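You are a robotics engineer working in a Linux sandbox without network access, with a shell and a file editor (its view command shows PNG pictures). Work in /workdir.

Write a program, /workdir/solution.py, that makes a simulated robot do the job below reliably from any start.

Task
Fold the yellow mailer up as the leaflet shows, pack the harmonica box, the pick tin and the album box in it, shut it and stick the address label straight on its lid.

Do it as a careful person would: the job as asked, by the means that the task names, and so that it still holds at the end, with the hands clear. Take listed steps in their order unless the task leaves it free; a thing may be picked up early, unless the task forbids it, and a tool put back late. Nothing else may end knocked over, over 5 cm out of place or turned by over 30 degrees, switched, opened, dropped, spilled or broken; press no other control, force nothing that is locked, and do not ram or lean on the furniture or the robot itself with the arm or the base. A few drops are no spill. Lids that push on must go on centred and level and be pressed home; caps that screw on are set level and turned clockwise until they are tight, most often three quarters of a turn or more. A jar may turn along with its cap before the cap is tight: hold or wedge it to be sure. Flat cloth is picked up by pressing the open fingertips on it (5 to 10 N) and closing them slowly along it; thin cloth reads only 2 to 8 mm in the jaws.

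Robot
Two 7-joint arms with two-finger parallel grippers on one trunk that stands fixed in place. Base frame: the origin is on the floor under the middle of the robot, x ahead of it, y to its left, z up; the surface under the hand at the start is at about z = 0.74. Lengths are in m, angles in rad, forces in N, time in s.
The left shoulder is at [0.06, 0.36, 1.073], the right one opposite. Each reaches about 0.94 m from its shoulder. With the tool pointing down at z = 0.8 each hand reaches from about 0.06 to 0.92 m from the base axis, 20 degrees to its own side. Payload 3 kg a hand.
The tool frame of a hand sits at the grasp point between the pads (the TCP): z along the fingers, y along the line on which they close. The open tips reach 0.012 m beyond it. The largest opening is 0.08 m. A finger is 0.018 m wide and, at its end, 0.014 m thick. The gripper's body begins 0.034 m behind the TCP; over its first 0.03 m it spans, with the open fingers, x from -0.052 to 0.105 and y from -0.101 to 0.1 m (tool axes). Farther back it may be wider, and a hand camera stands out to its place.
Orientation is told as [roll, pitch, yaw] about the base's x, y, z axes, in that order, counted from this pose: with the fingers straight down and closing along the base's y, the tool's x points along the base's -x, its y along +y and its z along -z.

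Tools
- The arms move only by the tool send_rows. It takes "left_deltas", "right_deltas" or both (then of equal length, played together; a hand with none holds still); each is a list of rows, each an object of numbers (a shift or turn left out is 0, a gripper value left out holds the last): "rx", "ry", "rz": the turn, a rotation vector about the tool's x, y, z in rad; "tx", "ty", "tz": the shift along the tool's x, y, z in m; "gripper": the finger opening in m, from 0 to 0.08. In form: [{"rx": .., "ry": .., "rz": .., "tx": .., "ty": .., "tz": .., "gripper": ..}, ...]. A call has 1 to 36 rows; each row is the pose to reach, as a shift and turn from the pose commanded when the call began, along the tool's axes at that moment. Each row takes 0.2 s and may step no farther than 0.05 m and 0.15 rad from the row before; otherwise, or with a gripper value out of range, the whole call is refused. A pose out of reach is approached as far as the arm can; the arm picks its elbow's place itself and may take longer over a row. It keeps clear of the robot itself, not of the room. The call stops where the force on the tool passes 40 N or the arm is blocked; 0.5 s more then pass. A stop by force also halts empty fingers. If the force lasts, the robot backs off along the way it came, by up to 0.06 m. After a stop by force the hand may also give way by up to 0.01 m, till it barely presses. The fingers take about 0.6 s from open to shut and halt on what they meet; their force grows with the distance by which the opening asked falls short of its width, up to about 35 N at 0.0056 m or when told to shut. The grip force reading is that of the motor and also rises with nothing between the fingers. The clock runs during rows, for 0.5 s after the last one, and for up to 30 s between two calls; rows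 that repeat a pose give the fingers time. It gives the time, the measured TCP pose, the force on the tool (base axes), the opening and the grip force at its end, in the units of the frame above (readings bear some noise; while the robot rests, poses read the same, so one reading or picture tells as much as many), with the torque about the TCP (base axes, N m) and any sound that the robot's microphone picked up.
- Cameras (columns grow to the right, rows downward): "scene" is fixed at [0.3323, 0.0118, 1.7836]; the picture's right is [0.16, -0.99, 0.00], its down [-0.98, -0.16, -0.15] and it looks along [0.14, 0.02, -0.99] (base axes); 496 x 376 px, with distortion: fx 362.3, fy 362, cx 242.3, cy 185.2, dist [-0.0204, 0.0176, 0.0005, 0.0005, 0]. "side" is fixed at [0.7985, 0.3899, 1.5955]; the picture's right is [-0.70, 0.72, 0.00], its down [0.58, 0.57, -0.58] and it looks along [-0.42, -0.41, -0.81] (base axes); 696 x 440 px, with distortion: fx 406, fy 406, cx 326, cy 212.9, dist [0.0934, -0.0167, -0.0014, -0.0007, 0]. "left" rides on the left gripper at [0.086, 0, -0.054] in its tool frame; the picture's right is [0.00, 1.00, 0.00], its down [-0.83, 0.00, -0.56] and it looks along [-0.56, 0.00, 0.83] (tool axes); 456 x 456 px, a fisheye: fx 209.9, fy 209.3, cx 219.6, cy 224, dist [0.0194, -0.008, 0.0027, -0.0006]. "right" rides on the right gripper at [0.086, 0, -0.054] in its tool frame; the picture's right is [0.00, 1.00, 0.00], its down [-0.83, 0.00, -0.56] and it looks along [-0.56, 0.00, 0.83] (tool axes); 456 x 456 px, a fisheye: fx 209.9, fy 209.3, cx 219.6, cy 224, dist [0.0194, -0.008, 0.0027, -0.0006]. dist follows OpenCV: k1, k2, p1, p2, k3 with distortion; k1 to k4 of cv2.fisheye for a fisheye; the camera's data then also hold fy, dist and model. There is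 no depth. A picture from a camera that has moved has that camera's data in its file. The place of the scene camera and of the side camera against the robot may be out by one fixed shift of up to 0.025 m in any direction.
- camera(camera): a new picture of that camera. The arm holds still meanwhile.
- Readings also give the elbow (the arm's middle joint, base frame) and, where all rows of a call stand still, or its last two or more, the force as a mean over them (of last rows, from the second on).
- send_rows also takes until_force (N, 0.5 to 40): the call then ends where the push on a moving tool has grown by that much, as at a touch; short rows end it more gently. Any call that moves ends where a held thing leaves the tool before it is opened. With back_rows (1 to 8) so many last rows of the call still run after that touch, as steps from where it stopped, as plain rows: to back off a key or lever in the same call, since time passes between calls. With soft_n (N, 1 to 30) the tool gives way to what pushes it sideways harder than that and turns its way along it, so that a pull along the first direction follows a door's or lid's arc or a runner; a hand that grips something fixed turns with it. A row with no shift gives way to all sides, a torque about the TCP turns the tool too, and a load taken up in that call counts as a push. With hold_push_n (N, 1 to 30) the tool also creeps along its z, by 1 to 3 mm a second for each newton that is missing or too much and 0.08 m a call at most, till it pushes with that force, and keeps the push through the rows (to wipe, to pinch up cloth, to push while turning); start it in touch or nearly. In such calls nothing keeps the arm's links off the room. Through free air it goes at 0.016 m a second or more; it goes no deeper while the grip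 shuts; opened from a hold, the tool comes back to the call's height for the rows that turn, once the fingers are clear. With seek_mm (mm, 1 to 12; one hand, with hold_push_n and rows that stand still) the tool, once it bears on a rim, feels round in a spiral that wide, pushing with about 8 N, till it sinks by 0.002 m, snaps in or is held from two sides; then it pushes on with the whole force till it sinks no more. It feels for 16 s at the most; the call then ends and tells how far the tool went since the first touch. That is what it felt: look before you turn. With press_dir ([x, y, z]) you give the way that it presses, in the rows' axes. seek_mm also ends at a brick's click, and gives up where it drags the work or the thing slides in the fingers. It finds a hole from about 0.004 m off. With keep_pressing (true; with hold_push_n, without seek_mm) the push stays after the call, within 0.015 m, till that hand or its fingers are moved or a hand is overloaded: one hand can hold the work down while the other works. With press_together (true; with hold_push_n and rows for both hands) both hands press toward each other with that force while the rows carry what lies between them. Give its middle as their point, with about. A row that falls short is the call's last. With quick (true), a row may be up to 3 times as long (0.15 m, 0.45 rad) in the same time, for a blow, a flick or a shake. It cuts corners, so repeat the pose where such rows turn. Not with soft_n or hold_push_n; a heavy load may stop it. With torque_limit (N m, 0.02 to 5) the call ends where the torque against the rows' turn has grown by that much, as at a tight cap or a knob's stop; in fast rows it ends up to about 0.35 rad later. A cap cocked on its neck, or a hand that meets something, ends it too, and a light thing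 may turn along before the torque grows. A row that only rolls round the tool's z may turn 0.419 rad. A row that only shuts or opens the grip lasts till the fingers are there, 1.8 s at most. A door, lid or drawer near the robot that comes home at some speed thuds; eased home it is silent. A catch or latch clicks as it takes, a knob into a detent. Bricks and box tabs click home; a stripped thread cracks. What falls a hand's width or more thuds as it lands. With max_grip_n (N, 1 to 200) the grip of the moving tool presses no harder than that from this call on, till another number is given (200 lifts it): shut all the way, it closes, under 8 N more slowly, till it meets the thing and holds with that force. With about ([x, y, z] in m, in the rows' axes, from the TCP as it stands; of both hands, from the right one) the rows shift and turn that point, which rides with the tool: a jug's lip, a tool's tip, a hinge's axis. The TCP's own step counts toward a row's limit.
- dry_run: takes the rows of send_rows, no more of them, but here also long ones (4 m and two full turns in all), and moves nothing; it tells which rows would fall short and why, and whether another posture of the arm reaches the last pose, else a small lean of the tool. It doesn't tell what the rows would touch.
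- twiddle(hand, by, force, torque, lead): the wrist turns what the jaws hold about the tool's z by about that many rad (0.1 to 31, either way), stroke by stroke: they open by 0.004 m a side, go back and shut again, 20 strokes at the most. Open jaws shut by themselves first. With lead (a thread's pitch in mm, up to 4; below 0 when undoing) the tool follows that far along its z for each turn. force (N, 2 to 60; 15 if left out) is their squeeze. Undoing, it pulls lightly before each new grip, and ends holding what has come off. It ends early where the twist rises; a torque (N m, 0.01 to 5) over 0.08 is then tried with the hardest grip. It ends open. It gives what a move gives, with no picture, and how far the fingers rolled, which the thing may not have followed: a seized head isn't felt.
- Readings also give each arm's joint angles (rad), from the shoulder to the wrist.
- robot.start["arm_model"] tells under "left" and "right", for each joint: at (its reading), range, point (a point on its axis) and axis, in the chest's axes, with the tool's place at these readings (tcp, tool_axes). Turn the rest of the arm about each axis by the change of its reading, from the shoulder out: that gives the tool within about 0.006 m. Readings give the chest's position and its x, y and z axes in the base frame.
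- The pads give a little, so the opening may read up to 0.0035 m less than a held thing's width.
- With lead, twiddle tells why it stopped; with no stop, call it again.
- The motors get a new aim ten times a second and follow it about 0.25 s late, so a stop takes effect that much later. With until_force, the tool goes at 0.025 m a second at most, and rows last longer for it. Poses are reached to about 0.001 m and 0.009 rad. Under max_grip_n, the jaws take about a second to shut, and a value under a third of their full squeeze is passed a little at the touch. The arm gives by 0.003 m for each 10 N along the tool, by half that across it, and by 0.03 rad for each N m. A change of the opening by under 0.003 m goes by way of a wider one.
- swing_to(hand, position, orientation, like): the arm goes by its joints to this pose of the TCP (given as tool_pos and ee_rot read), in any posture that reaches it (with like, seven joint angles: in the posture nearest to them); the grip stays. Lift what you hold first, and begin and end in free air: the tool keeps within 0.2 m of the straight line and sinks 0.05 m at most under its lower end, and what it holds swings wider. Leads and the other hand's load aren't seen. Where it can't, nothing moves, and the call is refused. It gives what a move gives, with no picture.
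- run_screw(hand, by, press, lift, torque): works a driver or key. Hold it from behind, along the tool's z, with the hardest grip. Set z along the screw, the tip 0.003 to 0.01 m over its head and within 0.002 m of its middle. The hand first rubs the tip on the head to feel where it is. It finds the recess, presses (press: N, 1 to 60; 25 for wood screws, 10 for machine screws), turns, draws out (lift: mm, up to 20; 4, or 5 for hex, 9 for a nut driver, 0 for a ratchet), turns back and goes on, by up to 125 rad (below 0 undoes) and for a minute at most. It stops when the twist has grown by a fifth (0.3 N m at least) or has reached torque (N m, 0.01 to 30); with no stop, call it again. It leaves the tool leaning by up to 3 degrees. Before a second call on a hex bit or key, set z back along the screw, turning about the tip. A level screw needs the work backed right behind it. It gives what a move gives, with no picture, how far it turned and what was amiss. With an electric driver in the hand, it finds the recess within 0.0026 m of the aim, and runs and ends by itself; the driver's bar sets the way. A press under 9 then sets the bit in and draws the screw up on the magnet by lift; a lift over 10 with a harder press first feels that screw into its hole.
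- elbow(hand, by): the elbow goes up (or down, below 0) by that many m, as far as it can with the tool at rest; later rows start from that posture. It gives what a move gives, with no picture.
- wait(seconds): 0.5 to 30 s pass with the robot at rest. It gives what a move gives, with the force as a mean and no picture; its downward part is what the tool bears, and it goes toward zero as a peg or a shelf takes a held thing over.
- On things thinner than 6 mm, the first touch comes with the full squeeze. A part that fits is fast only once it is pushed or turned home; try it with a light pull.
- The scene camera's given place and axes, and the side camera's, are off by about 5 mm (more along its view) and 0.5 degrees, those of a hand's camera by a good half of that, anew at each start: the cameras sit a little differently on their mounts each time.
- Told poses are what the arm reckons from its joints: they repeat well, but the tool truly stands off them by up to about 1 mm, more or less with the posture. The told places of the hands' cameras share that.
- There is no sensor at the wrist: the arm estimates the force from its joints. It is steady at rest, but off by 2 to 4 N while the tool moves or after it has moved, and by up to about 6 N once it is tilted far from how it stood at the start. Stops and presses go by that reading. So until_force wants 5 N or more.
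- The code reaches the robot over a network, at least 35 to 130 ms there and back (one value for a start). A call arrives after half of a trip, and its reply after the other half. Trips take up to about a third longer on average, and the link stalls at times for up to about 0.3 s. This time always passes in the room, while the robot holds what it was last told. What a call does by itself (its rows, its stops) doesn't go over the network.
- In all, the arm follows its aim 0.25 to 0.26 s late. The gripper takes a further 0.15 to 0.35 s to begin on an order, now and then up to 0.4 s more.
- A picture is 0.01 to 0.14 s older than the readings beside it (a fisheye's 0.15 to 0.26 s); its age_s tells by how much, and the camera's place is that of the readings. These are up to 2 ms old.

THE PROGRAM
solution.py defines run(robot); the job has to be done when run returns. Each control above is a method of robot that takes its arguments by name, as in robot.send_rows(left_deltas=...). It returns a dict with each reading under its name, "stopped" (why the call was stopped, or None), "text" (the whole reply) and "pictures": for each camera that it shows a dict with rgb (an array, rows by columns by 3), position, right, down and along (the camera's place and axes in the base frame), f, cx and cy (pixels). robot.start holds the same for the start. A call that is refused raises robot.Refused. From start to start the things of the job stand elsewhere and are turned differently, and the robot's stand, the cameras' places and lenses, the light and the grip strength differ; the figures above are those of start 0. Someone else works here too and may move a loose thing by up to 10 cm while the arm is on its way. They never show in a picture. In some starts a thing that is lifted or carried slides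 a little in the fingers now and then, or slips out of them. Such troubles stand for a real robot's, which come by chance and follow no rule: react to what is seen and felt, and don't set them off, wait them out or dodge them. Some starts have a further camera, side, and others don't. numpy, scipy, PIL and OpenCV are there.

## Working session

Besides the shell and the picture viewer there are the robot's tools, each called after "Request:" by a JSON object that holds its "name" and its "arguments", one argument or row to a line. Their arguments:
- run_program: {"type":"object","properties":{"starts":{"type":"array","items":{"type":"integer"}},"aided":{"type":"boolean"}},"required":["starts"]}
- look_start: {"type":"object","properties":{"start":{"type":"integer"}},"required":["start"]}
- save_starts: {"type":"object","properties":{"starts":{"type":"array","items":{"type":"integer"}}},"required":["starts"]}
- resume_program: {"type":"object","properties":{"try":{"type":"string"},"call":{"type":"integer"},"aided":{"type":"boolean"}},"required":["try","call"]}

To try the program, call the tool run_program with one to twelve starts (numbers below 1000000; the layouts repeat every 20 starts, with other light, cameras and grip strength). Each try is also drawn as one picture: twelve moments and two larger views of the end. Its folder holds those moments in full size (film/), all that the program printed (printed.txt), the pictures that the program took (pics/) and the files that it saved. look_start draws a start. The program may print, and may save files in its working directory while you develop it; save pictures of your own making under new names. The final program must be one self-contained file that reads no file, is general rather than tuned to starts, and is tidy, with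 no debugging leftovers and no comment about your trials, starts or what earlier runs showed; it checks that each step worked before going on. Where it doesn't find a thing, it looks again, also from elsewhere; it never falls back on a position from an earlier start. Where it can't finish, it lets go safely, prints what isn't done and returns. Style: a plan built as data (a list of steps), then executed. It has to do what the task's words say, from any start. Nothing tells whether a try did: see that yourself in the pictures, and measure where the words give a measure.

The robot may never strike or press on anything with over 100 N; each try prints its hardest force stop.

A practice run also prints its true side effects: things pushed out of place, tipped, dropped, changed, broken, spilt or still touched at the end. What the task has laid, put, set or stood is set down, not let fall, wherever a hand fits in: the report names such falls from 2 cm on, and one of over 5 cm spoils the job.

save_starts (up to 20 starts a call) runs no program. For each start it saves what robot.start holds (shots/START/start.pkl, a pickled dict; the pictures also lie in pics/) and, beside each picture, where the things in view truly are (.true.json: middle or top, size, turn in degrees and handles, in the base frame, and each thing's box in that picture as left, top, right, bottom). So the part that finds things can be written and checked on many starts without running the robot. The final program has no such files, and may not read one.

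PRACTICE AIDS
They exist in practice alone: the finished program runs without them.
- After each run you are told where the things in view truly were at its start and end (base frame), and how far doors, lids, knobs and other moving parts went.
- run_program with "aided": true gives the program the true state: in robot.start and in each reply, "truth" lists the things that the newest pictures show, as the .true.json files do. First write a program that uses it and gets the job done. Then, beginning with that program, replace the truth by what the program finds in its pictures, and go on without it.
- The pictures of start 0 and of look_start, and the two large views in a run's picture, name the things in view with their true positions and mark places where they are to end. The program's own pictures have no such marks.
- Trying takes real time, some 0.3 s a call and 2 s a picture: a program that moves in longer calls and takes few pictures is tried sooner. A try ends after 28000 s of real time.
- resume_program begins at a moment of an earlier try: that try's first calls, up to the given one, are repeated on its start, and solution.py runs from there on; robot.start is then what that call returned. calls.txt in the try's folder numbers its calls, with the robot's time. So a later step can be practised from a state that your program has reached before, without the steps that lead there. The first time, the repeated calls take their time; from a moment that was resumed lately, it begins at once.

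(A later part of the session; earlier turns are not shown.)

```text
truly, at the start (base frame, m): yellow mailer middle [0.372, 0.004, 0.742], turned -77.0 degrees; harmonica box middle [0.613, -0.15, 0.75], turned 16.0 degrees; yellow mailer inside top [0.376, 0.004, 0.743], turned -77.0 degrees; pick tin middle [0.328, -0.285, 0.748], turned -117.0 degrees; album box middle [0.627, -0.249, 0.748], turned -71.0 degrees; address label middle [0.598, 0.3, 0.815], turned -66.0 degrees; yellow mailer left lid wing middle [0.526, 0.146, 0.742], turned to -0.0 degrees (shut 90.0, open 0.0); yellow mailer left back ear middle [0.435, 0.131, 0.742], turned to -0.0 degrees (shut 90.0, open 0.0); yellow mailer lid middle [0.549, 0.045, 0.742], turned to -0.0 degrees (shut 90.0, open 0.0); yellow mailer right inner wall middle [0.418, -0.192, 0.742], turned to -0.0 degrees (shut 90.0, open 0.0); label feeder middle [0.634, 0.316, 0.777], turned -66.0 degrees; yellow mailer tuck flap middle [0.634, 0.065, 0.741], turned to 0.0 degrees (shut 90.0, open 0.0); yellow mailer back wall middle [0.462, 0.025, 0.742], turned to -0.0 degrees (shut 90.0, open 0.0); yellow mailer right wall top middle [0.409, -0.155, 0.742], turned to -0.0 degrees (shut 90.0, open 0.0); yellow mailer left outer wall middle [0.344, 0.124, 0.742], turned to 0.0 degrees (shut 90.0, open 0.0); yellow mailer left wall top middle [0.335, 0.162, 0.742], turned to -0.0 degrees (shut 90.0, open 0.0)
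truly, at the end (base frame, m): yellow mailer middle [0.305, -0.125, 0.794], turned -91.0 degrees; harmonica box middle [0.468, 0.213, 0.75], turned -180.0 degrees; yellow mailer inside top [0.308, -0.125, 0.791], turned -91.0 degrees; pick tin middle [0.762, -0.336, 0.748], turned -180.0 degrees; album box middle [0.405, 0.272, 0.748], turned -15.0 degrees; address label middle [0.598, 0.3, 0.815], turned -66.0 degrees; yellow mailer left front ear middle [0.306, -0.017, 0.876], turned to -27.8 degrees (shut 90.0, open 0.0); yellow mailer right front ear middle [0.302, -0.232, 0.876], turned to -28.0 degrees (shut 90.0, open 0.0); yellow mailer front wall middle [0.312, -0.125, 0.867], turned to 75.7 degrees (shut 90.0, open 0.0); yellow mailer left wall top middle [0.307, 0.038, 0.794], turned to -0.1 degrees (shut 90.0, open 0.0); yellow mailer left inner wall middle [0.307, 0.076, 0.794], turned to -0.0 degrees (shut 90.0, open 0.0); yellow mailer right inner wall middle [0.301, -0.326, 0.794], turned to 0.7 degrees (shut 90.0, open 0.0); yellow mailer right wall top middle [0.302, -0.287, 0.794], turned to -0.8 degrees (shut 90.0, open 0.0); yellow mailer left outer wall middle [0.307, -0.001, 0.794], turned to -0.6 degrees (shut 90.0, open 0.0); yellow mailer right outer wall middle [0.303, -0.249, 0.794], turned to 0.2 degrees (shut 90.0, open 0.0); yellow mailer left back ear middle [0.363, -0.015, 0.742], turned to -0.2 degrees (shut 90.0, open 0.0)
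truly, parts that move: yellow mailer left lid wing turns from 90 (shut) to 0 (open) degrees: -0 at the start, -0 to 0.1 on the way, 0 at the end; yellow mailer left back ear turns from 90 (shut) to 0 (open) degrees: -0 at the start, -7.5 to 0.2 on the way, -0.2 at the end; yellow mailer lid turns from 90 (shut) to 0 (open) degrees: -0 at the start, -0.3 to 0.4 on the way, 0.4 at the end; yellow mailer right inner wall turns from 90 (shut) to 0 (open) degrees: -0 at the start, -0 to 1 on the way, 0.7 at the end; yellow mailer tuck flap turns from 90 (shut) to 0 (open) degrees: 0 at the start, -0.1 to 0 on the way, -0.1 at the end; yellow mailer back wall turns from 90 (shut) to 0 (open) degrees: -0 at the start, -0 to 139.9 on the way, 67.3 at the end; yellow mailer right wall top turns from 90 (shut) to 0 (open) degrees: -0 at the start, -0.8 to 0.1 on the way, -0.8 at the end; yellow mailer left outer wall turns from 90 (shut) to 0 (open) degrees: 0 at the start, -0.6 to 0.8 on the way, -0.6 at the end
Could not fold in the left ears: the mailer is lost from sight

start 208: the program ran to its end; ended at 653 s after 320 calls; force stops 1, the hardest at 40 N; side effects: order box on the floor; picture: runs/033_start208/film.png
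truly, at the start (base frame, m): yellow mailer middle [0.405, 0.011, 0.741], turned -77.0 degrees; harmonica box middle [0.384, -0.247, 0.75], turned 91.0 degrees; yellow mailer inside top [0.409, 0.012, 0.743], turned -77.0 degrees; pick tin middle [0.498, -0.278, 0.748], turned -19.0 degrees; album box middle [0.676, -0.143, 0.748], turned 86.0 degrees; address label middle [0.644, 0.381, 0.815], turned -63.0 degrees; yellow mailer left lid wing middle [0.559, 0.153, 0.741], turned to 0.0 degrees (shut 90.0, open 0.0); yellow mailer left back ear middle [0.469, 0.139, 0.741], turned to 0.0 degrees (shut 90.0, open 0.0); yellow mailer lid middle [0.583, 0.053, 0.741], turned to -0.0 degrees (shut 90.0, open 0.0); yellow mailer tuck flap middle [0.668, 0.072, 0.741], turned to -0.0 degrees (shut 90.0, open 0.0); yellow mailer back wall middle [0.495, 0.032, 0.741], turned to -0.0 degrees (shut 90.0, open 0.0); yellow mailer left outer wall middle [0.377, 0.132, 0.741], turned to -0.0 degrees (shut 90.0, open 0.0); yellow mailer left wall top middle [0.369, 0.17, 0.741], turned to 0.0 degrees (shut 90.0, open 0.0); yellow mailer left inner wall middle [0.36, 0.207, 0.741], turned to 0.0 degrees (shut 90.0, open 0.0); label feeder middle [0.679, 0.399, 0.777], turned -63.0 degrees; yellow mailer right lid wing middle [0.606, -0.048, 0.741], turned to 0.0 degrees (shut 90.0, open 0.0)
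truly, at the end (base frame, m): yellow mailer middle [-0.018, -0.528, 0.002], turned 50.0 degrees; harmonica box middle [0.691, -0.314, 0.75], turned 7.0 degrees; yellow mailer inside top [-0.021, -0.525, 0.003], turned 50.0 degrees; pick tin middle [0.401, 0.288, 0.748], turned -180.0 degrees; album box middle [0.48, 0.272, 0.748], turned -180.0 degrees; address label middle [0.644, 0.381, 0.815], turned -63.0 degrees
truly, parts that move: yellow mailer left lid wing turns from 90 (shut) to 0 (open) degrees: 0 at the start, 0 to 0.6 on the way, 0.6 at the end; yellow mailer left back ear turns from 90 (shut) to 0 (open) degrees: 0 at the start, 0 to 0.1 on the way, 0 at the end; yellow mailer lid turns from 90 (shut) to 0 (open) degrees: -0 at the start, -0.8 to 0.3 on the way, -0.8 at the end; yellow mailer tuck flap turns from 90 (shut) to 0 (open) degrees: -0 at the start, -0 to 0.1 on the way, 0 at the end; yellow mailer back wall turns from 90 (shut) to 0 (open) degrees: -0 at the start, -0 to 71 on the way, 27.6 at the end; yellow mailer left outer wall turns from 90 (shut) to 0 (open) degrees: -0 at the start, -0.9 to 0.8 on the way, -0.9 at the end; yellow mailer left wall top turns from 90 (shut) to 0 (open) degrees: 0 at the start, -0.3 to 0.1 on the way, -0.3 at the end; yellow mailer left inner wall turns from 90 (shut) to 0 (open) degrees: 0 at the start, -0.1 to 0 on the way, -0.1 at the end
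Could not crease the back wall: the mailer is lost from sight

start 209: the program ran to its end; ended at 916 s after 388 calls; force stops 0; side effects: none; picture: runs/033_start209/film.png
truly, at the start (base frame, m): yellow mailer middle [0.471, 0.091, 0.742], turned -97.0 degrees; harmonica box middle [0.318, -0.183, 0.75], turned 88.0 degrees; yellow mailer inside top [0.475, 0.09, 0.743], turned -97.0 degrees; pick tin middle [0.459, -0.188, 0.748], turned -125.0 degrees; album box middle [0.38, -0.203, 0.748], turned -91.0 degrees; address label middle [0.638, 0.314, 0.815], turned -70.0 degrees; label feeder middle [0.674, 0.327, 0.777], turned -70.0 degrees; yellow mailer left back ear middle [0.575, 0.189, 0.742], turned to -0.0 degrees (shut 90.0, open 0.0); yellow mailer left lid wing middle [0.665, 0.171, 0.742], turned to -0.0 degrees (shut 90.0, open 0.0); yellow mailer left wall top middle [0.492, 0.252, 0.742], turned to -0.0 degrees (shut 90.0, open 0.0); yellow mailer left outer wall middle [0.487, 0.214, 0.742], turned to 0.0 degrees (shut 90.0, open 0.0); yellow mailer left inner wall middle [0.496, 0.29, 0.742], turned to -0.0 degrees (shut 90.0, open 0.0); yellow mailer back wall middle [0.563, 0.079, 0.742], turned to -0.0 degrees (shut 90.0, open 0.0); yellow mailer lid middle [0.652, 0.068, 0.742], turned to -0.0 degrees (shut 90.0, open 0.0); leaflet middle [0.891, 0.136, 0.873], turned -90.0 degrees; yellow mailer right inner wall middle [0.446, -0.109, 0.742], turned to -0.0 degrees (shut 90.0, open 0.0)
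truly, at the end (base frame, m): yellow mailer middle [0.251, 0.018, 0.741], turned -99.0 degrees; harmonica box middle [0.74, -0.203, 0.75], turned 90.0 degrees; yellow mailer inside top [0.255, 0.018, 0.743], turned -99.0 degrees; pick tin middle [0.484, -0.094, 0.748], turned -180.0 degrees; album box middle [0.276, 0.15, 0.748], turned -105.0 degrees; address label middle [0.638, 0.314, 0.815], turned -70.0 degrees; yellow mailer tuck flap middle [0.398, -0.004, 0.909], turned to 53.4 degrees (shut 90.0, open 0.0); yellow mailer left lid wing middle [0.35, 0.078, 0.866], turned to 95.7 degrees (shut 90.0, open 0.0); yellow mailer lid middle [0.354, 0.002, 0.845], turned to -51.5 degrees (shut 90.0, open 0.0); yellow mailer right lid wing middle [0.327, -0.068, 0.866], turned to 97.1 degrees (shut 90.0, open 0.0); yellow mailer left wall top middle [0.264, 0.102, 0.813], turned to 87.3 degrees (shut 90.0, open 0.0); yellow mailer left back ear middle [0.296, 0.097, 0.777], turned to 89.5 degrees (shut 90.0, open 0.0); yellow mailer left outer wall middle [0.264, 0.106, 0.777], turned to 89.6 degrees (shut 90.0, open 0.0); yellow mailer left inner wall middle [0.263, 0.099, 0.778], turned to 92.1 degrees (shut 90.0, open 0.0); yellow mailer back wall middle [0.308, 0.009, 0.777], turned to 87.3 degrees (shut 90.0, open 0.0); yellow mailer left front ear middle [0.233, 0.107, 0.775], turned to 89.5 degrees (shut 90.0, open 0.0)
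truly, parts that move: yellow mailer left back ear turns from 90 (shut) to 0 (open) degrees: -0 at the start, -8.8 to 147.3 on the way, 89.5 at the end; yellow mailer left lid wing turns from 90 (shut) to 0 (open) degrees: -0 at the start, -0 to 165 on the way, 95.7 at the end; yellow mailer left wall top turns from 90 (shut) to 0 (open) degrees: -0 at the start, -0 to 88.6 on the way, 87.3 at the end; yellow mailer left outer wall turns from 90 (shut) to 0 (open) degrees: 0 at the start, 0 to 90.4 on the way, 89.6 at the end; yellow mailer left inner wall turns from 90 (shut) to 0 (open) degrees: -0 at the start, -0 to 121.9 on the way, 92.1 at the end; yellow mailer back wall turns from 90 (shut) to 0 (open) degrees: -0 at the start, -0 to 140.5 on the way, 87.3 at the end; yellow mailer lid turns from 90 (shut) to 0 (open) degrees: -0 at the start, -89 to 3.8 on the way, -51.5 at the end; yellow mailer right inner wall turns from 90 (shut) to 0 (open) degrees: -0 at the start, -0 to 105.4 on the way, 89.9 at the end
Could not pack the pick tin: the mailer is lost from sight

start 210: the program ran to its end; ended at 432 s after 199 calls; force stops 0; side effects: none; picture: runs/033_start210/film.png
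truly, at the start (base frame, m): yellow mailer middle [0.495, -0.134, 0.742], turned 50.0 degrees; harmonica box middle [0.56, -0.349, 0.75], turned 170.0 degrees; yellow mailer inside top [0.492, -0.131, 0.743], turned 50.0 degrees; pick tin middle [0.741, -0.255, 0.748], turned 37.0 degrees; album box middle [0.708, -0.463, 0.748], turned -13.0 degrees; address label middle [0.674, 0.128, 0.815], turned -82.0 degrees; label feeder middle [0.712, 0.134, 0.777], turned -82.0 degrees; yellow mailer right inner wall middle [0.624, 0.021, 0.742], turned to -0.0 degrees (shut 90.0, open 0.0); yellow mailer right wall top middle [0.6, -0.009, 0.742], turned to -0.0 degrees (shut 90.0, open 0.0); yellow mailer right outer wall middle [0.575, -0.039, 0.742], turned to -0.0 degrees (shut 90.0, open 0.0); yellow mailer right front ear middle [0.635, -0.107, 0.742], turned to -0.0 degrees (shut 90.0, open 0.0); yellow mailer left front ear middle [0.494, -0.277, 0.742], turned to 0.0 degrees (shut 90.0, open 0.0); yellow mailer right back ear middle [0.496, 0.009, 0.742], turned to -0.0 degrees (shut 90.0, open 0.0); yellow mailer left wall top middle [0.391, -0.259, 0.742], turned to -0.0 degrees (shut 90.0, open 0.0); yellow mailer left inner wall middle [0.367, -0.288, 0.742], turned to -0.0 degrees (shut 90.0, open 0.0); yellow mailer left outer wall middle [0.416, -0.229, 0.742], turned to 0.0 degrees (shut 90.0, open 0.0)
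truly, at the end (base frame, m): yellow mailer middle [0.296, -0.186, 0.794], turned -94.0 degrees; harmonica box middle [0.479, -0.495, 0.75], turned 179.0 degrees; yellow mailer inside top [0.299, -0.187, 0.79], turned -94.0 degrees; pick tin middle [0.38, -0.47, 0.748], turned 90.0 degrees; album box middle [0.708, -0.463, 0.748], turned -13.0 degrees; address label middle [0.674, 0.128, 0.815], turned -82.0 degrees; yellow mailer left front ear middle [0.302, -0.078, 0.874], turned to -22.9 degrees (shut 90.0, open 0.0); yellow mailer right front ear middle [0.287, -0.294, 0.874], turned to -23.0 degrees (shut 90.0, open 0.0); yellow mailer front wall middle [0.301, -0.187, 0.867], turned to 74.7 degrees (shut 90.0, open 0.0); yellow mailer left wall top middle [0.306, -0.024, 0.793], turned to -0.0 degrees (shut 90.0, open 0.0); yellow mailer left inner wall middle [0.309, 0.014, 0.793], turned to -0.0 degrees (shut 90.0, open 0.0); yellow mailer left outer wall middle [0.304, -0.063, 0.793], turned to -0.8 degrees (shut 90.0, open 0.0); yellow mailer right inner wall middle [0.281, -0.387, 0.793], turned to 0.7 degrees (shut 90.0, open 0.0); yellow mailer right wall top middle [0.284, -0.349, 0.793], turned to -0.7 degrees (shut 90.0, open 0.0); yellow mailer right outer wall middle [0.287, -0.31, 0.793], turned to -0.3 degrees (shut 90.0, open 0.0); yellow mailer left back ear middle [0.36, -0.081, 0.742], turned to 0.8 degrees (shut 90.0, open 0.0)
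truly, parts that move: yellow mailer right inner wall turns from 90 (shut) to 0 (open) degrees: -0 at the start, -0 to 0.9 on the way, 0.7 at the end; yellow mailer right wall top turns from 90 (shut) to 0 (open) degrees: -0 at the start, -0.8 to 0.2 on the way, -0.7 at the end; yellow mailer right outer wall turns from 90 (shut) to 0 (open) degrees: -0 at the start, -1.2 to 1.3 on the way, -0.3 at the end; yellow mailer right front ear turns from 90 (shut) to 0 (open) degrees: -0 at the start, -48.7 to -0 on the way, -23 at the end; yellow mailer left front ear turns from 90 (shut) to 0 (open) degrees: 0 at the start, -48.7 to 0.2 on the way, -22.9 at the end; yellow mailer right back ear turns from 90 (shut) to 0 (open) degrees: -0 at the start, -6.8 to 1.4 on the way, 1.4 at the end; yellow mailer left wall top turns from 90 (shut) to 0 (open) degrees: -0 at the start, -0 to -0 on the way, -0 at the end; yellow mailer left inner wall turns from 90 (shut) to 0 (open) degrees: -0 at the start, -0 to -0 on the way, -0 at the end
Could not fold in the left ears: the mailer is lost from sight

start 211: the program ran to its end; ended at 1198 s after 496 calls; force stops 0; side effects: none; picture: runs/033_start211/film.png
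truly, at the start (base frame, m): yellow mailer middle [0.405, -0.075, 0.742], turned -74.0 degrees; harmonica box middle [0.44, -0.34, 0.752], turned -53.0 degrees; yellow mailer inside top [0.409, -0.074, 0.743], turned -74.0 degrees; pick tin middle [0.581, -0.326, 0.748], turned -7.0 degrees; album box middle [0.683, -0.221, 0.748], turned -171.0 degrees; address label middle [0.661, 0.32, 0.815], turned -103.0 degrees; yellow mailer left lid wing middle [0.551, 0.075, 0.742], turned to 0.0 degrees (shut 90.0, open 0.0); yellow mailer tuck flap middle [0.663, 0.0, 0.741], turned to 0.0 degrees (shut 90.0, open 0.0); label feeder middle [0.699, 0.311, 0.777], turned -103.0 degrees; yellow mailer lid middle [0.58, -0.024, 0.742], turned to 0.0 degrees (shut 90.0, open 0.0); yellow mailer left back ear middle [0.461, 0.056, 0.742], turned to 0.0 degrees (shut 90.0, open 0.0); yellow mailer right inner wall middle [0.461, -0.268, 0.741], turned to -0.0 degrees (shut 90.0, open 0.0); yellow mailer back wall middle [0.493, -0.049, 0.742], turned to -0.0 degrees (shut 90.0, open 0.0); yellow mailer right wall top middle [0.45, -0.231, 0.742], turned to -0.0 degrees (shut 90.0, open 0.0); yellow mailer right lid wing middle [0.608, -0.123, 0.742], turned to -0.0 degrees (shut 90.0, open 0.0); yellow mailer left outer wall middle [0.37, 0.044, 0.742], turned to -0.0 degrees (shut 90.0, open 0.0)
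truly, at the end (base frame, m): yellow mailer middle [0.472, -0.039, 0.741], turned -180.0 degrees; harmonica box middle [0.471, -0.042, 0.769], turned -180.0 degrees; yellow mailer inside top [0.472, -0.043, 0.743], turned -180.0 degrees; pick tin middle [0.447, -0.039, 0.751], turned -90.0 degrees; album box middle [0.498, -0.039, 0.751], turned 90.0 degrees; address label middle [0.449, -0.037, 0.812], turned 179.0 degrees; yellow mailer right wall top middle [0.387, -0.039, 0.813], turned to 88.6 degrees (shut 90.0, open 0.0); yellow mailer lid middle [0.472, -0.042, 0.81], turned to 93.6 degrees (shut 90.0, open 0.0); yellow mailer front wall middle [0.472, 0.017, 0.777], turned to 90.7 degrees (shut 90.0, open 0.0); yellow mailer tuck flap middle [0.472, 0.013, 0.776], turned to 85.9 degrees (shut 90.0, open 0.0); yellow mailer right front ear middle [0.387, -0.009, 0.775], turned to 89.5 degrees (shut 90.0, open 0.0); yellow mailer right lid wing middle [0.398, -0.044, 0.784], turned to 97.0 degrees (shut 90.0, open 0.0); yellow mailer left wall top middle [0.557, -0.039, 0.813], turned to 86.9 degrees (shut 90.0, open 0.0); yellow mailer right inner wall middle [0.391, -0.039, 0.778], turned to 90.8 degrees (shut 90.0, open 0.0); yellow mailer right outer wall middle [0.384, -0.039, 0.777], turned to 89.6 degrees (shut 90.0, open 0.0); yellow mailer back wall middle [0.472, -0.097, 0.777], turned to 88.8 degrees (shut 90.0, open 0.0)
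truly, parts that move: yellow mailer left lid wing turns from 90 (shut) to 0 (open) degrees: 0 at the start, 0 to 167.4 on the way, 97.6 at the end; yellow mailer tuck flap turns from 90 (shut) to 0 (open) degrees: 0 at the start, -1 to 111.8 on the way, 85.9 at the end; yellow mailer lid turns from 90 (shut) to 0 (open) degrees: 0 at the start, -87.3 to 93.9 on the way, 93.6 at the end; yellow mailer left back ear turns from 90 (shut) to 0 (open) degrees: 0 at the start, -6.8 to 146.3 on the way, 89.5 at the end; yellow mailer right inner wall turns from 90 (shut) to 0 (open) degrees: -0 at the start, -0 to 107.7 on the way, 90.8 at the end; yellow mailer back wall turns from 90 (shut) to 0 (open) degrees: -0 at the start, -0 to 139.5 on the way, 88.8 at the end; yellow mailer right wall top turns from 90 (shut) to 0 (open) degrees: -0 at the start, -0.7 to 89.9 on the way, 88.6 at the end; yellow mailer right lid wing turns from 90 (shut) to 0 (open) degrees: -0 at the start, -0 to 166.7 on the way, 97 at the end
The mailer is folded, packed, shut and labelled.

start 212: the program ran to its end; ended at 1319 s after 566 calls; force stops 4, the hardest at 40 N; side effects: none; picture: runs/033_start212/film.png
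truly, at the start (base frame, m): yellow mailer middle [0.378, 0.045, 0.741], turned -81.0 degrees; harmonica box middle [0.28, -0.198, 0.75], turned 88.0 degrees; yellow mailer inside top [0.382, 0.046, 0.743], turned -81.0 degrees; pick tin middle [0.373, -0.245, 0.748], turned -75.0 degrees; album box middle [0.607, -0.139, 0.748], turned 108.0 degrees; address label middle [0.604, 0.348, 0.815], turned -102.0 degrees; label feeder middle [0.642, 0.34, 0.777], turned -102.0 degrees; yellow mailer tuck flap middle [0.644, 0.087, 0.741], turned to -0.0 degrees (shut 90.0, open 0.0); yellow mailer left lid wing middle [0.542, 0.176, 0.741], turned to 0.0 degrees (shut 90.0, open 0.0); leaflet middle [0.859, 0.086, 0.873], turned -82.0 degrees; yellow mailer lid middle [0.558, 0.074, 0.741], turned to -0.0 degrees (shut 90.0, open 0.0); yellow mailer right inner wall middle [0.409, -0.153, 0.741], turned to 0.0 degrees (shut 90.0, open 0.0); yellow mailer right wall top middle [0.403, -0.116, 0.741], turned to 0.0 degrees (shut 90.0, open 0.0); yellow mailer left back ear middle [0.45, 0.168, 0.741], turned to 0.0 degrees (shut 90.0, open 0.0); yellow mailer right back ear middle [0.484, -0.05, 0.741], turned to 0.0 degrees (shut 90.0, open 0.0); yellow mailer right outer wall middle [0.397, -0.077, 0.741], turned to -0.0 degrees (shut 90.0, open 0.0)
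truly, at the end (base frame, m): yellow mailer middle [0.472, -0.037, 0.741], turned -180.0 degrees; harmonica box middle [0.472, -0.036, 0.769], turned 0.0 degrees; yellow mailer inside top [0.472, -0.041, 0.743], turned -180.0 degrees; pick tin middle [0.447, -0.034, 0.751], turned -90.0 degrees; album box middle [0.497, -0.034, 0.751], turned 90.0 degrees; address label middle [0.45, -0.035, 0.812], turned -179.0 degrees; yellow mailer right wall top middle [0.386, -0.037, 0.813], turned to 89.5 degrees (shut 90.0, open 0.0); yellow mailer lid middle [0.472, -0.039, 0.81], turned to 92.7 degrees (shut 90.0, open 0.0); yellow mailer front wall middle [0.472, 0.019, 0.777], turned to 90.6 degrees (shut 90.0, open 0.0); yellow mailer tuck flap middle [0.472, 0.016, 0.776], turned to 86.8 degrees (shut 90.0, open 0.0); yellow mailer right front ear middle [0.387, -0.006, 0.775], turned to 89.5 degrees (shut 90.0, open 0.0); yellow mailer right lid wing middle [0.398, -0.041, 0.784], turned to 97.0 degrees (shut 90.0, open 0.0); yellow mailer left wall top middle [0.557, -0.037, 0.813], turned to 87.0 degrees (shut 90.0, open 0.0); yellow mailer right inner wall middle [0.39, -0.037, 0.778], turned to 89.9 degrees (shut 90.0, open 0.0); yellow mailer right outer wall middle [0.383, -0.037, 0.777], turned to 89.6 degrees (shut 90.0, open 0.0); yellow mailer back wall middle [0.472, -0.094, 0.777], turned to 89.7 degrees (shut 90.0, open 0.0)
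truly, parts that move: yellow mailer tuck flap turns from 90 (shut) to 0 (open) degrees: -0 at the start, -0.9 to 112.5 on the way, 86.8 at the end; yellow mailer left lid wing turns from 90 (shut) to 0 (open) degrees: 0 at the start, 0 to 166.5 on the way, 96.6 at the end; yellow mailer lid turns from 90 (shut) to 0 (open) degrees: -0 at the start, -88.6 to 93.6 on the way, 92.7 at the end; yellow mailer right inner wall turns from 90 (shut) to 0 (open) degrees: 0 at the start, 0 to 103.7 on the way, 89.9 at the end; yellow mailer right wall top turns from 90 (shut) to 0 (open) degrees: 0 at the start, -0.7 to 90.2 on the way, 89.5 at the end; yellow mailer left back ear turns from 90 (shut) to 0 (open) degrees: 0 at the start, -8.9 to 145.2 on the way, 89.5 at the end; yellow mailer right back ear turns from 90 (shut) to 0 (open) degrees: 0 at the start, -8.9 to 144.2 on the way, 89.5 at the end; yellow mailer right outer wall turns from 90 (shut) to 0 (open) degrees: -0 at the start, -0.4 to 90.4 on the way, 89.6 at the end
The mailer is folded, packed, shut and labelled.

start 213: the program ran to its end; ended at 1198 s after 518 calls; force stops 1, the hardest at 40 N; side effects: none; picture: runs/033_start213/film.png
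truly, at the start (base frame, m): yellow mailer middle [0.495, -0.075, 0.742], turned 21.0 degrees; harmonica box middle [0.377, -0.292, 0.75], turned 28.0 degrees; yellow mailer inside top [0.494, -0.071, 0.743], turned 21.0 degrees; pick tin middle [0.587, -0.252, 0.748], turned 121.0 degrees; album box middle [0.699, -0.215, 0.748], turned 92.0 degrees; address label middle [0.659, 0.28, 0.815], turned -91.0 degrees; label feeder middle [0.698, 0.28, 0.777], turned -91.0 degrees; yellow mailer left front ear middle [0.425, -0.199, 0.742], turned to -0.0 degrees (shut 90.0, open 0.0); yellow mailer front wall middle [0.528, -0.161, 0.742], turned to -0.0 degrees (shut 90.0, open 0.0); yellow mailer right lid wing middle [0.526, 0.132, 0.742], turned to -0.0 degrees (shut 90.0, open 0.0); yellow mailer right back ear middle [0.566, 0.049, 0.742], turned to -0.0 degrees (shut 90.0, open 0.0); yellow mailer right inner wall middle [0.683, -0.003, 0.742], turned to -0.0 degrees (shut 90.0, open 0.0); yellow mailer right wall top middle [0.647, -0.016, 0.742], turned to -0.0 degrees (shut 90.0, open 0.0); leaflet middle [0.896, 0.048, 0.873], turned -94.0 degrees; yellow mailer right outer wall middle [0.611, -0.03, 0.742], turned to 0.0 degrees (shut 90.0, open 0.0); yellow mailer left outer wall middle [0.38, -0.119, 0.742], turned to 0.0 degrees (shut 90.0, open 0.0)
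truly, at the end (base frame, m): yellow mailer middle [0.459, -0.064, 0.741], turned 179.0 degrees; harmonica box middle [0.46, -0.063, 0.769], turned -1.0 degrees; yellow mailer inside top [0.459, -0.068, 0.743], turned 179.0 degrees; pick tin middle [0.435, -0.061, 0.751], turned -91.0 degrees; album box middle [0.485, -0.062, 0.751], turned -90.0 degrees; address label middle [0.436, -0.063, 0.812], turned 179.0 degrees; yellow mailer right wall top middle [0.374, -0.063, 0.813], turned to 89.3 degrees (shut 90.0, open 0.0); yellow mailer lid middle [0.459, -0.067, 0.81], turned to 93.6 degrees (shut 90.0, open 0.0); yellow mailer front wall middle [0.46, -0.008, 0.777], turned to 90.8 degrees (shut 90.0, open 0.0); yellow mailer tuck flap middle [0.46, -0.012, 0.776], turned to 85.9 degrees (shut 90.0, open 0.0); yellow mailer right front ear middle [0.374, -0.032, 0.775], turned to 89.5 degrees (shut 90.0, open 0.0); yellow mailer right lid wing middle [0.385, -0.068, 0.784], turned to 96.4 degrees (shut 90.0, open 0.0); yellow mailer left wall top middle [0.544, -0.065, 0.813], turned to 87.1 degrees (shut 90.0, open 0.0); yellow mailer right inner wall middle [0.378, -0.063, 0.778], turned to 90.1 degrees (shut 90.0, open 0.0); yellow mailer right outer wall middle [0.371, -0.063, 0.777], turned to 89.6 degrees (shut 90.0, open 0.0); yellow mailer back wall middle [0.458, -0.121, 0.777], turned to 88.8 degrees (shut 90.0, open 0.0)
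truly, parts that move: yellow mailer left front ear turns from 90 (shut) to 0 (open) degrees: -0 at the start, -52.9 to 158.4 on the way, 89.5 at the end; yellow mailer front wall turns from 90 (shut) to 0 (open) degrees: -0 at the start, -0 to 155 on the way, 90.8 at the end; yellow mailer right lid wing turns from 90 (shut) to 0 (open) degrees: -0 at the start, -0 to 165.6 on the way, 96.4 at the end; yellow mailer right back ear turns from 90 (shut) to 0 (open) degrees: -0 at the start, -8.7 to 144.8 on the way, 89.5 at the end; yellow mailer right inner wall turns from 90 (shut) to 0 (open) degrees: -0 at the start, -0 to 105.6 on the way, 90.1 at the end; yellow mailer right wall top turns from 90 (shut) to 0 (open) degrees: -0 at the start, -0.7 to 90.6 on the way, 89.3 at the end; yellow mailer right outer wall turns from 90 (shut) to 0 (open) degrees: 0 at the start, -1.3 to 90.4 on the way, 89.6 at the end; yellow mailer left outer wall turns from 90 (shut) to 0 (open) degrees: 0 at the start, 0 to 90.4 on the way, 89.6 at the end
The mailer is folded, packed, shut and labelled.

start 217: the program ran to its end; ended at 261 s after 148 calls; force stops 6, the hardest at 56 N; side effects: none; picture: runs/033_start217/film.png
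truly, at the start (base frame, m): yellow mailer middle [0.448, 0.053, 0.741], turned -112.0 degrees; harmonica box middle [0.428, -0.271, 0.75], turned -15.0 degrees; yellow mailer inside top [0.452, 0.052, 0.743], turned -112.0 degrees; pick tin middle [0.285, -0.248, 0.748], turned 53.0 degrees; album box middle [0.563, -0.213, 0.748], turned 16.0 degrees; address label middle [0.601, 0.265, 0.815], turned -59.0 degrees; label feeder middle [0.634, 0.285, 0.777], turned -59.0 degrees; yellow mailer left inner wall middle [0.524, 0.24, 0.741], turned to 0.0 degrees (shut 90.0, open 0.0); yellow mailer left wall top middle [0.51, 0.204, 0.741], turned to 0.0 degrees (shut 90.0, open 0.0); yellow mailer left outer wall middle [0.495, 0.168, 0.741], turned to -0.0 degrees (shut 90.0, open 0.0); yellow mailer left back ear middle [0.574, 0.121, 0.741], turned to 0.0 degrees (shut 90.0, open 0.0); yellow mailer left front ear middle [0.406, 0.189, 0.741], turned to -0.0 degrees (shut 90.0, open 0.0); yellow mailer left lid wing middle [0.656, 0.081, 0.741], turned to 0.0 degrees (shut 90.0, open 0.0); yellow mailer back wall middle [0.534, 0.019, 0.741], turned to -0.0 degrees (shut 90.0, open 0.0); yellow mailer right inner wall middle [0.373, -0.133, 0.741], turned to 0.0 degrees (shut 90.0, open 0.0); yellow mailer right lid wing middle [0.578, -0.111, 0.741], turned to 0.0 degrees (shut 90.0, open 0.0)
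truly, at the end (base frame, m): yellow mailer middle [0.448, 0.053, 0.741], turned -112.0 degrees; harmonica box middle [0.289, 0.104, 0.75], turned 60.0 degrees; yellow mailer inside top [0.452, 0.052, 0.743], turned -112.0 degrees; pick tin middle [0.427, 0.255, 0.748], turned 163.0 degrees; album box middle [0.328, 0.199, 0.748], turned 60.0 degrees; address label middle [0.601, 0.265, 0.815], turned -59.0 degrees; yellow mailer left front ear middle [0.406, 0.189, 0.742], turned to 0.0 degrees (shut 90.0, open 0.0); yellow mailer right inner wall middle [0.373, -0.133, 0.742], turned to -0.0 degrees (shut 90.0, open 0.0); yellow mailer right wall top middle [0.387, -0.098, 0.742], turned to -0.0 degrees (shut 90.0, open 0.0); yellow mailer right outer wall middle [0.402, -0.062, 0.742], turned to 0.0 degrees (shut 90.0, open 0.0); yellow mailer left wall top middle [0.51, 0.204, 0.742], turned to -0.0 degrees (shut 90.0, open 0.0); yellow mailer left outer wall middle [0.495, 0.168, 0.742], turned to 0.0 degrees (shut 90.0, open 0.0); yellow mailer right back ear middle [0.491, -0.083, 0.742], turned to 0.0 degrees (shut 90.0, open 0.0); yellow mailer left inner wall middle [0.524, 0.24, 0.742], turned to -0.0 degrees (shut 90.0, open 0.0); yellow mailer front wall middle [0.364, 0.088, 0.742], turned to 0.0 degrees (shut 90.0, open 0.0); yellow mailer right lid wing middle [0.578, -0.111, 0.741], turned to 0.0 degrees (shut 90.0, open 0.0)
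truly, parts that move: yellow mailer left inner wall turns from 90 (shut) to 0 (open) degrees: 0 at the start, 0 to 0 on the way, -0 at the end; yellow mailer left wall top turns from 90 (shut) to 0 (open) degrees: 0 at the start, 0 to 0 on the way, -0 at the end; yellow mailer left outer wall turns from 90 (shut) to 0 (open) degrees: -0 at the start, -0 to -0 on the way, 0 at the end; yellow mailer left back ear turns from 90 (shut) to 0 (open) degrees: 0 at the start, 0 to 0 on the way, 0 at the end; yellow mailer left front ear turns from 90 (shut) to 0 (open) degrees: -0 at the start, -0 to -0 on the way, 0 at the end; yellow mailer left lid wing turns from 90 (shut) to 0 (open) degrees: 0 at the start, 0 to 0 on the way, 0 at the end; yellow mailer back wall turns from 90 (shut) to 0 (open) degrees: -0 at the start, -0 to -0 on the way, 0 at the end; yellow mailer right inner wall turns from 90 (shut) to 0 (open) degrees: 0 at the start, 0 to 0 on the way, -0 at the end
Could not raise the front wall: 6 tries to bring the mailer to where its walls can be worked on failed

start 218: the program ran to its end; ended at 1252 s after 529 calls; force stops 2, the hardest at 40 N; side effects: none; picture: runs/033_start218/film.png
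truly, at the start (base frame, m): yellow mailer middle [0.526, 0.064, 0.742], turned 17.0 degrees; harmonica box middle [0.321, -0.216, 0.75], turned 88.0 degrees; yellow mailer inside top [0.525, 0.068, 0.743], turned 17.0 degrees; pick tin middle [0.579, -0.152, 0.748], turned -101.0 degrees; album box middle [0.706, -0.223, 0.748], turned 113.0 degrees; address label middle [0.577, 0.395, 0.815], turned -90.0 degrees; label feeder middle [0.616, 0.395, 0.777], turned -90.0 degrees; yellow mailer right lid wing middle [0.573, 0.268, 0.742], turned to -0.0 degrees (shut 90.0, open 0.0); yellow mailer right back ear middle [0.606, 0.183, 0.742], turned to -0.0 degrees (shut 90.0, open 0.0); yellow mailer right wall top middle [0.682, 0.111, 0.742], turned to -0.0 degrees (shut 90.0, open 0.0); yellow mailer lid middle [0.474, 0.239, 0.742], turned to -0.0 degrees (shut 90.0, open 0.0); yellow mailer right inner wall middle [0.719, 0.122, 0.742], turned to -0.0 degrees (shut 90.0, open 0.0); yellow mailer right outer wall middle [0.645, 0.1, 0.742], turned to 0.0 degrees (shut 90.0, open 0.0); yellow mailer back wall middle [0.5, 0.153, 0.742], turned to -0.0 degrees (shut 90.0, open 0.0); yellow mailer tuck flap middle [0.449, 0.322, 0.741], turned to 0.0 degrees (shut 90.0, open 0.0); yellow mailer right front ear middle [0.657, 0.009, 0.742], turned to -0.0 degrees (shut 90.0, open 0.0)
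truly, at the end (base frame, m): yellow mailer middle [0.468, -0.037, 0.741], turned -180.0 degrees; harmonica box middle [0.467, -0.04, 0.769], turned 0.0 degrees; yellow mailer inside top [0.468, -0.041, 0.743], turned -180.0 degrees; pick tin middle [0.443, -0.037, 0.751], turned 90.0 degrees; album box middle [0.491, -0.041, 0.751], turned -90.0 degrees; address label middle [0.446, -0.034, 0.812], turned -179.0 degrees; yellow mailer right wall top middle [0.382, -0.037, 0.813], turned to 89.6 degrees (shut 90.0, open 0.0); yellow mailer lid middle [0.468, -0.039, 0.81], turned to 92.8 degrees (shut 90.0, open 0.0); yellow mailer front wall middle [0.467, 0.02, 0.777], turned to 90.4 degrees (shut 90.0, open 0.0); yellow mailer tuck flap middle [0.467, 0.016, 0.776], turned to 86.7 degrees (shut 90.0, open 0.0); yellow mailer right front ear middle [0.382, -0.006, 0.775], turned to 89.5 degrees (shut 90.0, open 0.0); yellow mailer right lid wing middle [0.394, -0.04, 0.784], turned to 96.5 degrees (shut 90.0, open 0.0); yellow mailer left wall top middle [0.553, -0.036, 0.813], turned to 87.5 degrees (shut 90.0, open 0.0); yellow mailer right inner wall middle [0.386, -0.037, 0.778], turned to 89.8 degrees (shut 90.0, open 0.0); yellow mailer right outer wall middle [0.379, -0.037, 0.777], turned to 89.6 degrees (shut 90.0, open 0.0); yellow mailer back wall middle [0.468, -0.093, 0.777], turned to 89.6 degrees (shut 90.0, open 0.0)
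truly, parts that move: yellow mailer right lid wing turns from 90 (shut) to 0 (open) degrees: -0 at the start, -0 to 165.4 on the way, 96.5 at the end; yellow mailer right back ear turns from 90 (shut) to 0 (open) degrees: -0 at the start, -8.6 to 146.8 on the way, 89.5 at the end; yellow mailer right wall top turns from 90 (shut) to 0 (open) degrees: -0 at the start, -0.7 to 90.3 on the way, 89.6 at the end; yellow mailer lid turns from 90 (shut) to 0 (open) degrees: -0 at the start, -88.3 to 93.5 on the way, 92.8 at the end; yellow mailer right inner wall turns from 90 (shut) to 0 (open) degrees: -0 at the start, -0 to 108.4 on the way, 89.8 at the end; yellow mailer right outer wall turns from 90 (shut) to 0 (open) degrees: 0 at the start, -1 to 90.4 on the way, 89.6 at the end; yellow mailer back wall turns from 90 (shut) to 0 (open) degrees: -0 at the start, -0 to 140.4 on the way, 89.6 at the end; yellow mailer tuck flap turns from 90 (shut) to 0 (open) degrees: 0 at the start, -1 to 112.3 on the way, 86.7 at the end
The mailer is folded, packed, shut and labelled.
```

```bash
cd /workdir; wc -l p/*.py; cut -c1-200 runs/033_start200/log.txt | tail -30; echo ------; cut -c1-200 runs/033_start208/log.txt | tail -30
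```

```text
  233 p/1_geom.py
  276 p/2_see.py
  177 p/3_arms.py
   96 p/4_room.py
  112 p/5_job.py
  387 p/6_fold.py
  117 p/7_pack.py
  114 p/8_label.py
  100 p/9_plan.py
 1612 total
  look 30 x=486 y=79 yaw=138 | sup 0.97 
  stations {'walls': (460, -24, 180), 'sides': (480, -124, -90), 'lid': (468, -40, 180)} label [527, 345, -90]
== 30 make room t=49
  look 89  | sup 0.98 
== 89 bring the mailer to where its walls can  t=167
  look 101 x=461 y=-24 yaw=180 | sup 0.97 
== 101 raise the front wall t=195
  look 117 y=-27 front=73 | sup 0.98 
== 117 crease the back wall t=235
  look 135 y=-32 front=62 back=31 | sup 0.59 y+8 back-31
== 135 crease the back wall t=283
  !! 138 crease the back wall: the front wall is not in the jaws
  look 146 x=469 y=-109 yaw=-176 front=53 back=26 | sup 0.65 y+5 front-5 back-26
== 146 bring the mailer to where its walls can  t=306
  !! 152 bring the mailer to where its walls can be worked on: the front wall is not in the jaws
  look 160 x=466 y=-164 yaw=180 front=62 | sup 0.65 y+5 front-6 back-26
== 160 bring the mailer to where its walls can  t=338
  !! 166 bring the mailer to where its walls can be worked on: the front wall is not in the jaws
  look 174 x=460 y=-216 yaw=176 front=66 | sup 0.68 y+6 back-28
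== 174 bring the mailer to where its walls can  t=365
  !! 180 bring the mailer to where its walls can be worked on: the front wall is not in the jaws
  look 188 x=455 y=-266 | sup 0.69 y+6 back-29
== 188 bring the mailer to where its walls can  t=392
  !! 194 bring the mailer to where its walls can be worked on: the front wall is not in the jaws
    196 rise:648 F 1 1  thud 
  !! 217 look: the mailer is not to be seen
  !! 237 look: the mailer is not to be seen
  !! 237 Could not crease the back wall: the mailer is lost from sight
  !! 237 Not done: crease the back wall; raise the back wall; square the front wall; fold in the left ears; fold in the right ears; roll the left side wall; roll the right side wall; fold in the left 
end 237 cpu 40
------
  !! 165 bring the mailer to where its walls can be worked on: the front wall is not in the jaws
  look 173 x=481 y=-132 yaw=180 front=61 | sup 0.96 
== 173 bring the mailer to where its walls can  t=365
  look 190 y=87 yaw=-176 back=29 | sup 0.59 y+7 back-29
== 190 bring the mailer to where its walls can  t=402
  !! 196 bring the mailer to where its walls can be worked on: the front wall is not in the jaws
  look 204 x=477 y=36 yaw=-180 front=64 | sup 0.71 y+7 back-29
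== 204 bring the mailer to where its walls can  t=431
  !! 210 bring the mailer to where its walls can be worked on: the front wall is not in the jaws
  look 218 y=-12 yaw=177 | sup 0.72 y+7 back-29
== 218 crease the back wall t=460
  !! 221 crease the back wall: the front wall is not in the jaws
  look 229 y=-91 yaw=180 front=53 back=26 | sup 0.67 y+6 front+7 back-26
== 229 bring the mailer to where its walls can  t=481
  !! 235 bring the mailer to where its walls can be worked on: the front wall is not in the jaws
  look 243 x=470 y=-145 yaw=176 front=61 | sup 0.65 y+6 front-12 back-26
== 243 bring the mailer to where its walls can  t=513
  !! 249 bring the mailer to where its walls can be worked on: the front wall is not in the jaws
  look 257 x=462 y=-195 yaw=172 front=65 | sup 0.63 y+6 front-9 back-27
== 257 bring the mailer to where its walls can  t=542
  !! 263 bring the mailer to where its walls can be worked on: the front wall is not in the jaws
  look 271 x=465 y=-248 yaw=-177 | sup 0.67 y+7 back-28
== 271 bring the mailer to where its walls can  t=571
  !! 277 bring the mailer to where its walls can be worked on: the front wall is not in the jaws
    279 rise:648 F 2 2  thud, thud 
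  !! 300 look: the mailer is not to be seen
  !! 320 look: the mailer is not to be seen
  !! 320 Could not crease the back wall: the mailer is lost from sight
  !! 320 Not done: crease the back wall; raise the back wall; square the front wall; fold in the left ears; fold in the right ears; roll the left side wall; roll the right side wall; fold in the left 
end 320 cpu 50
```

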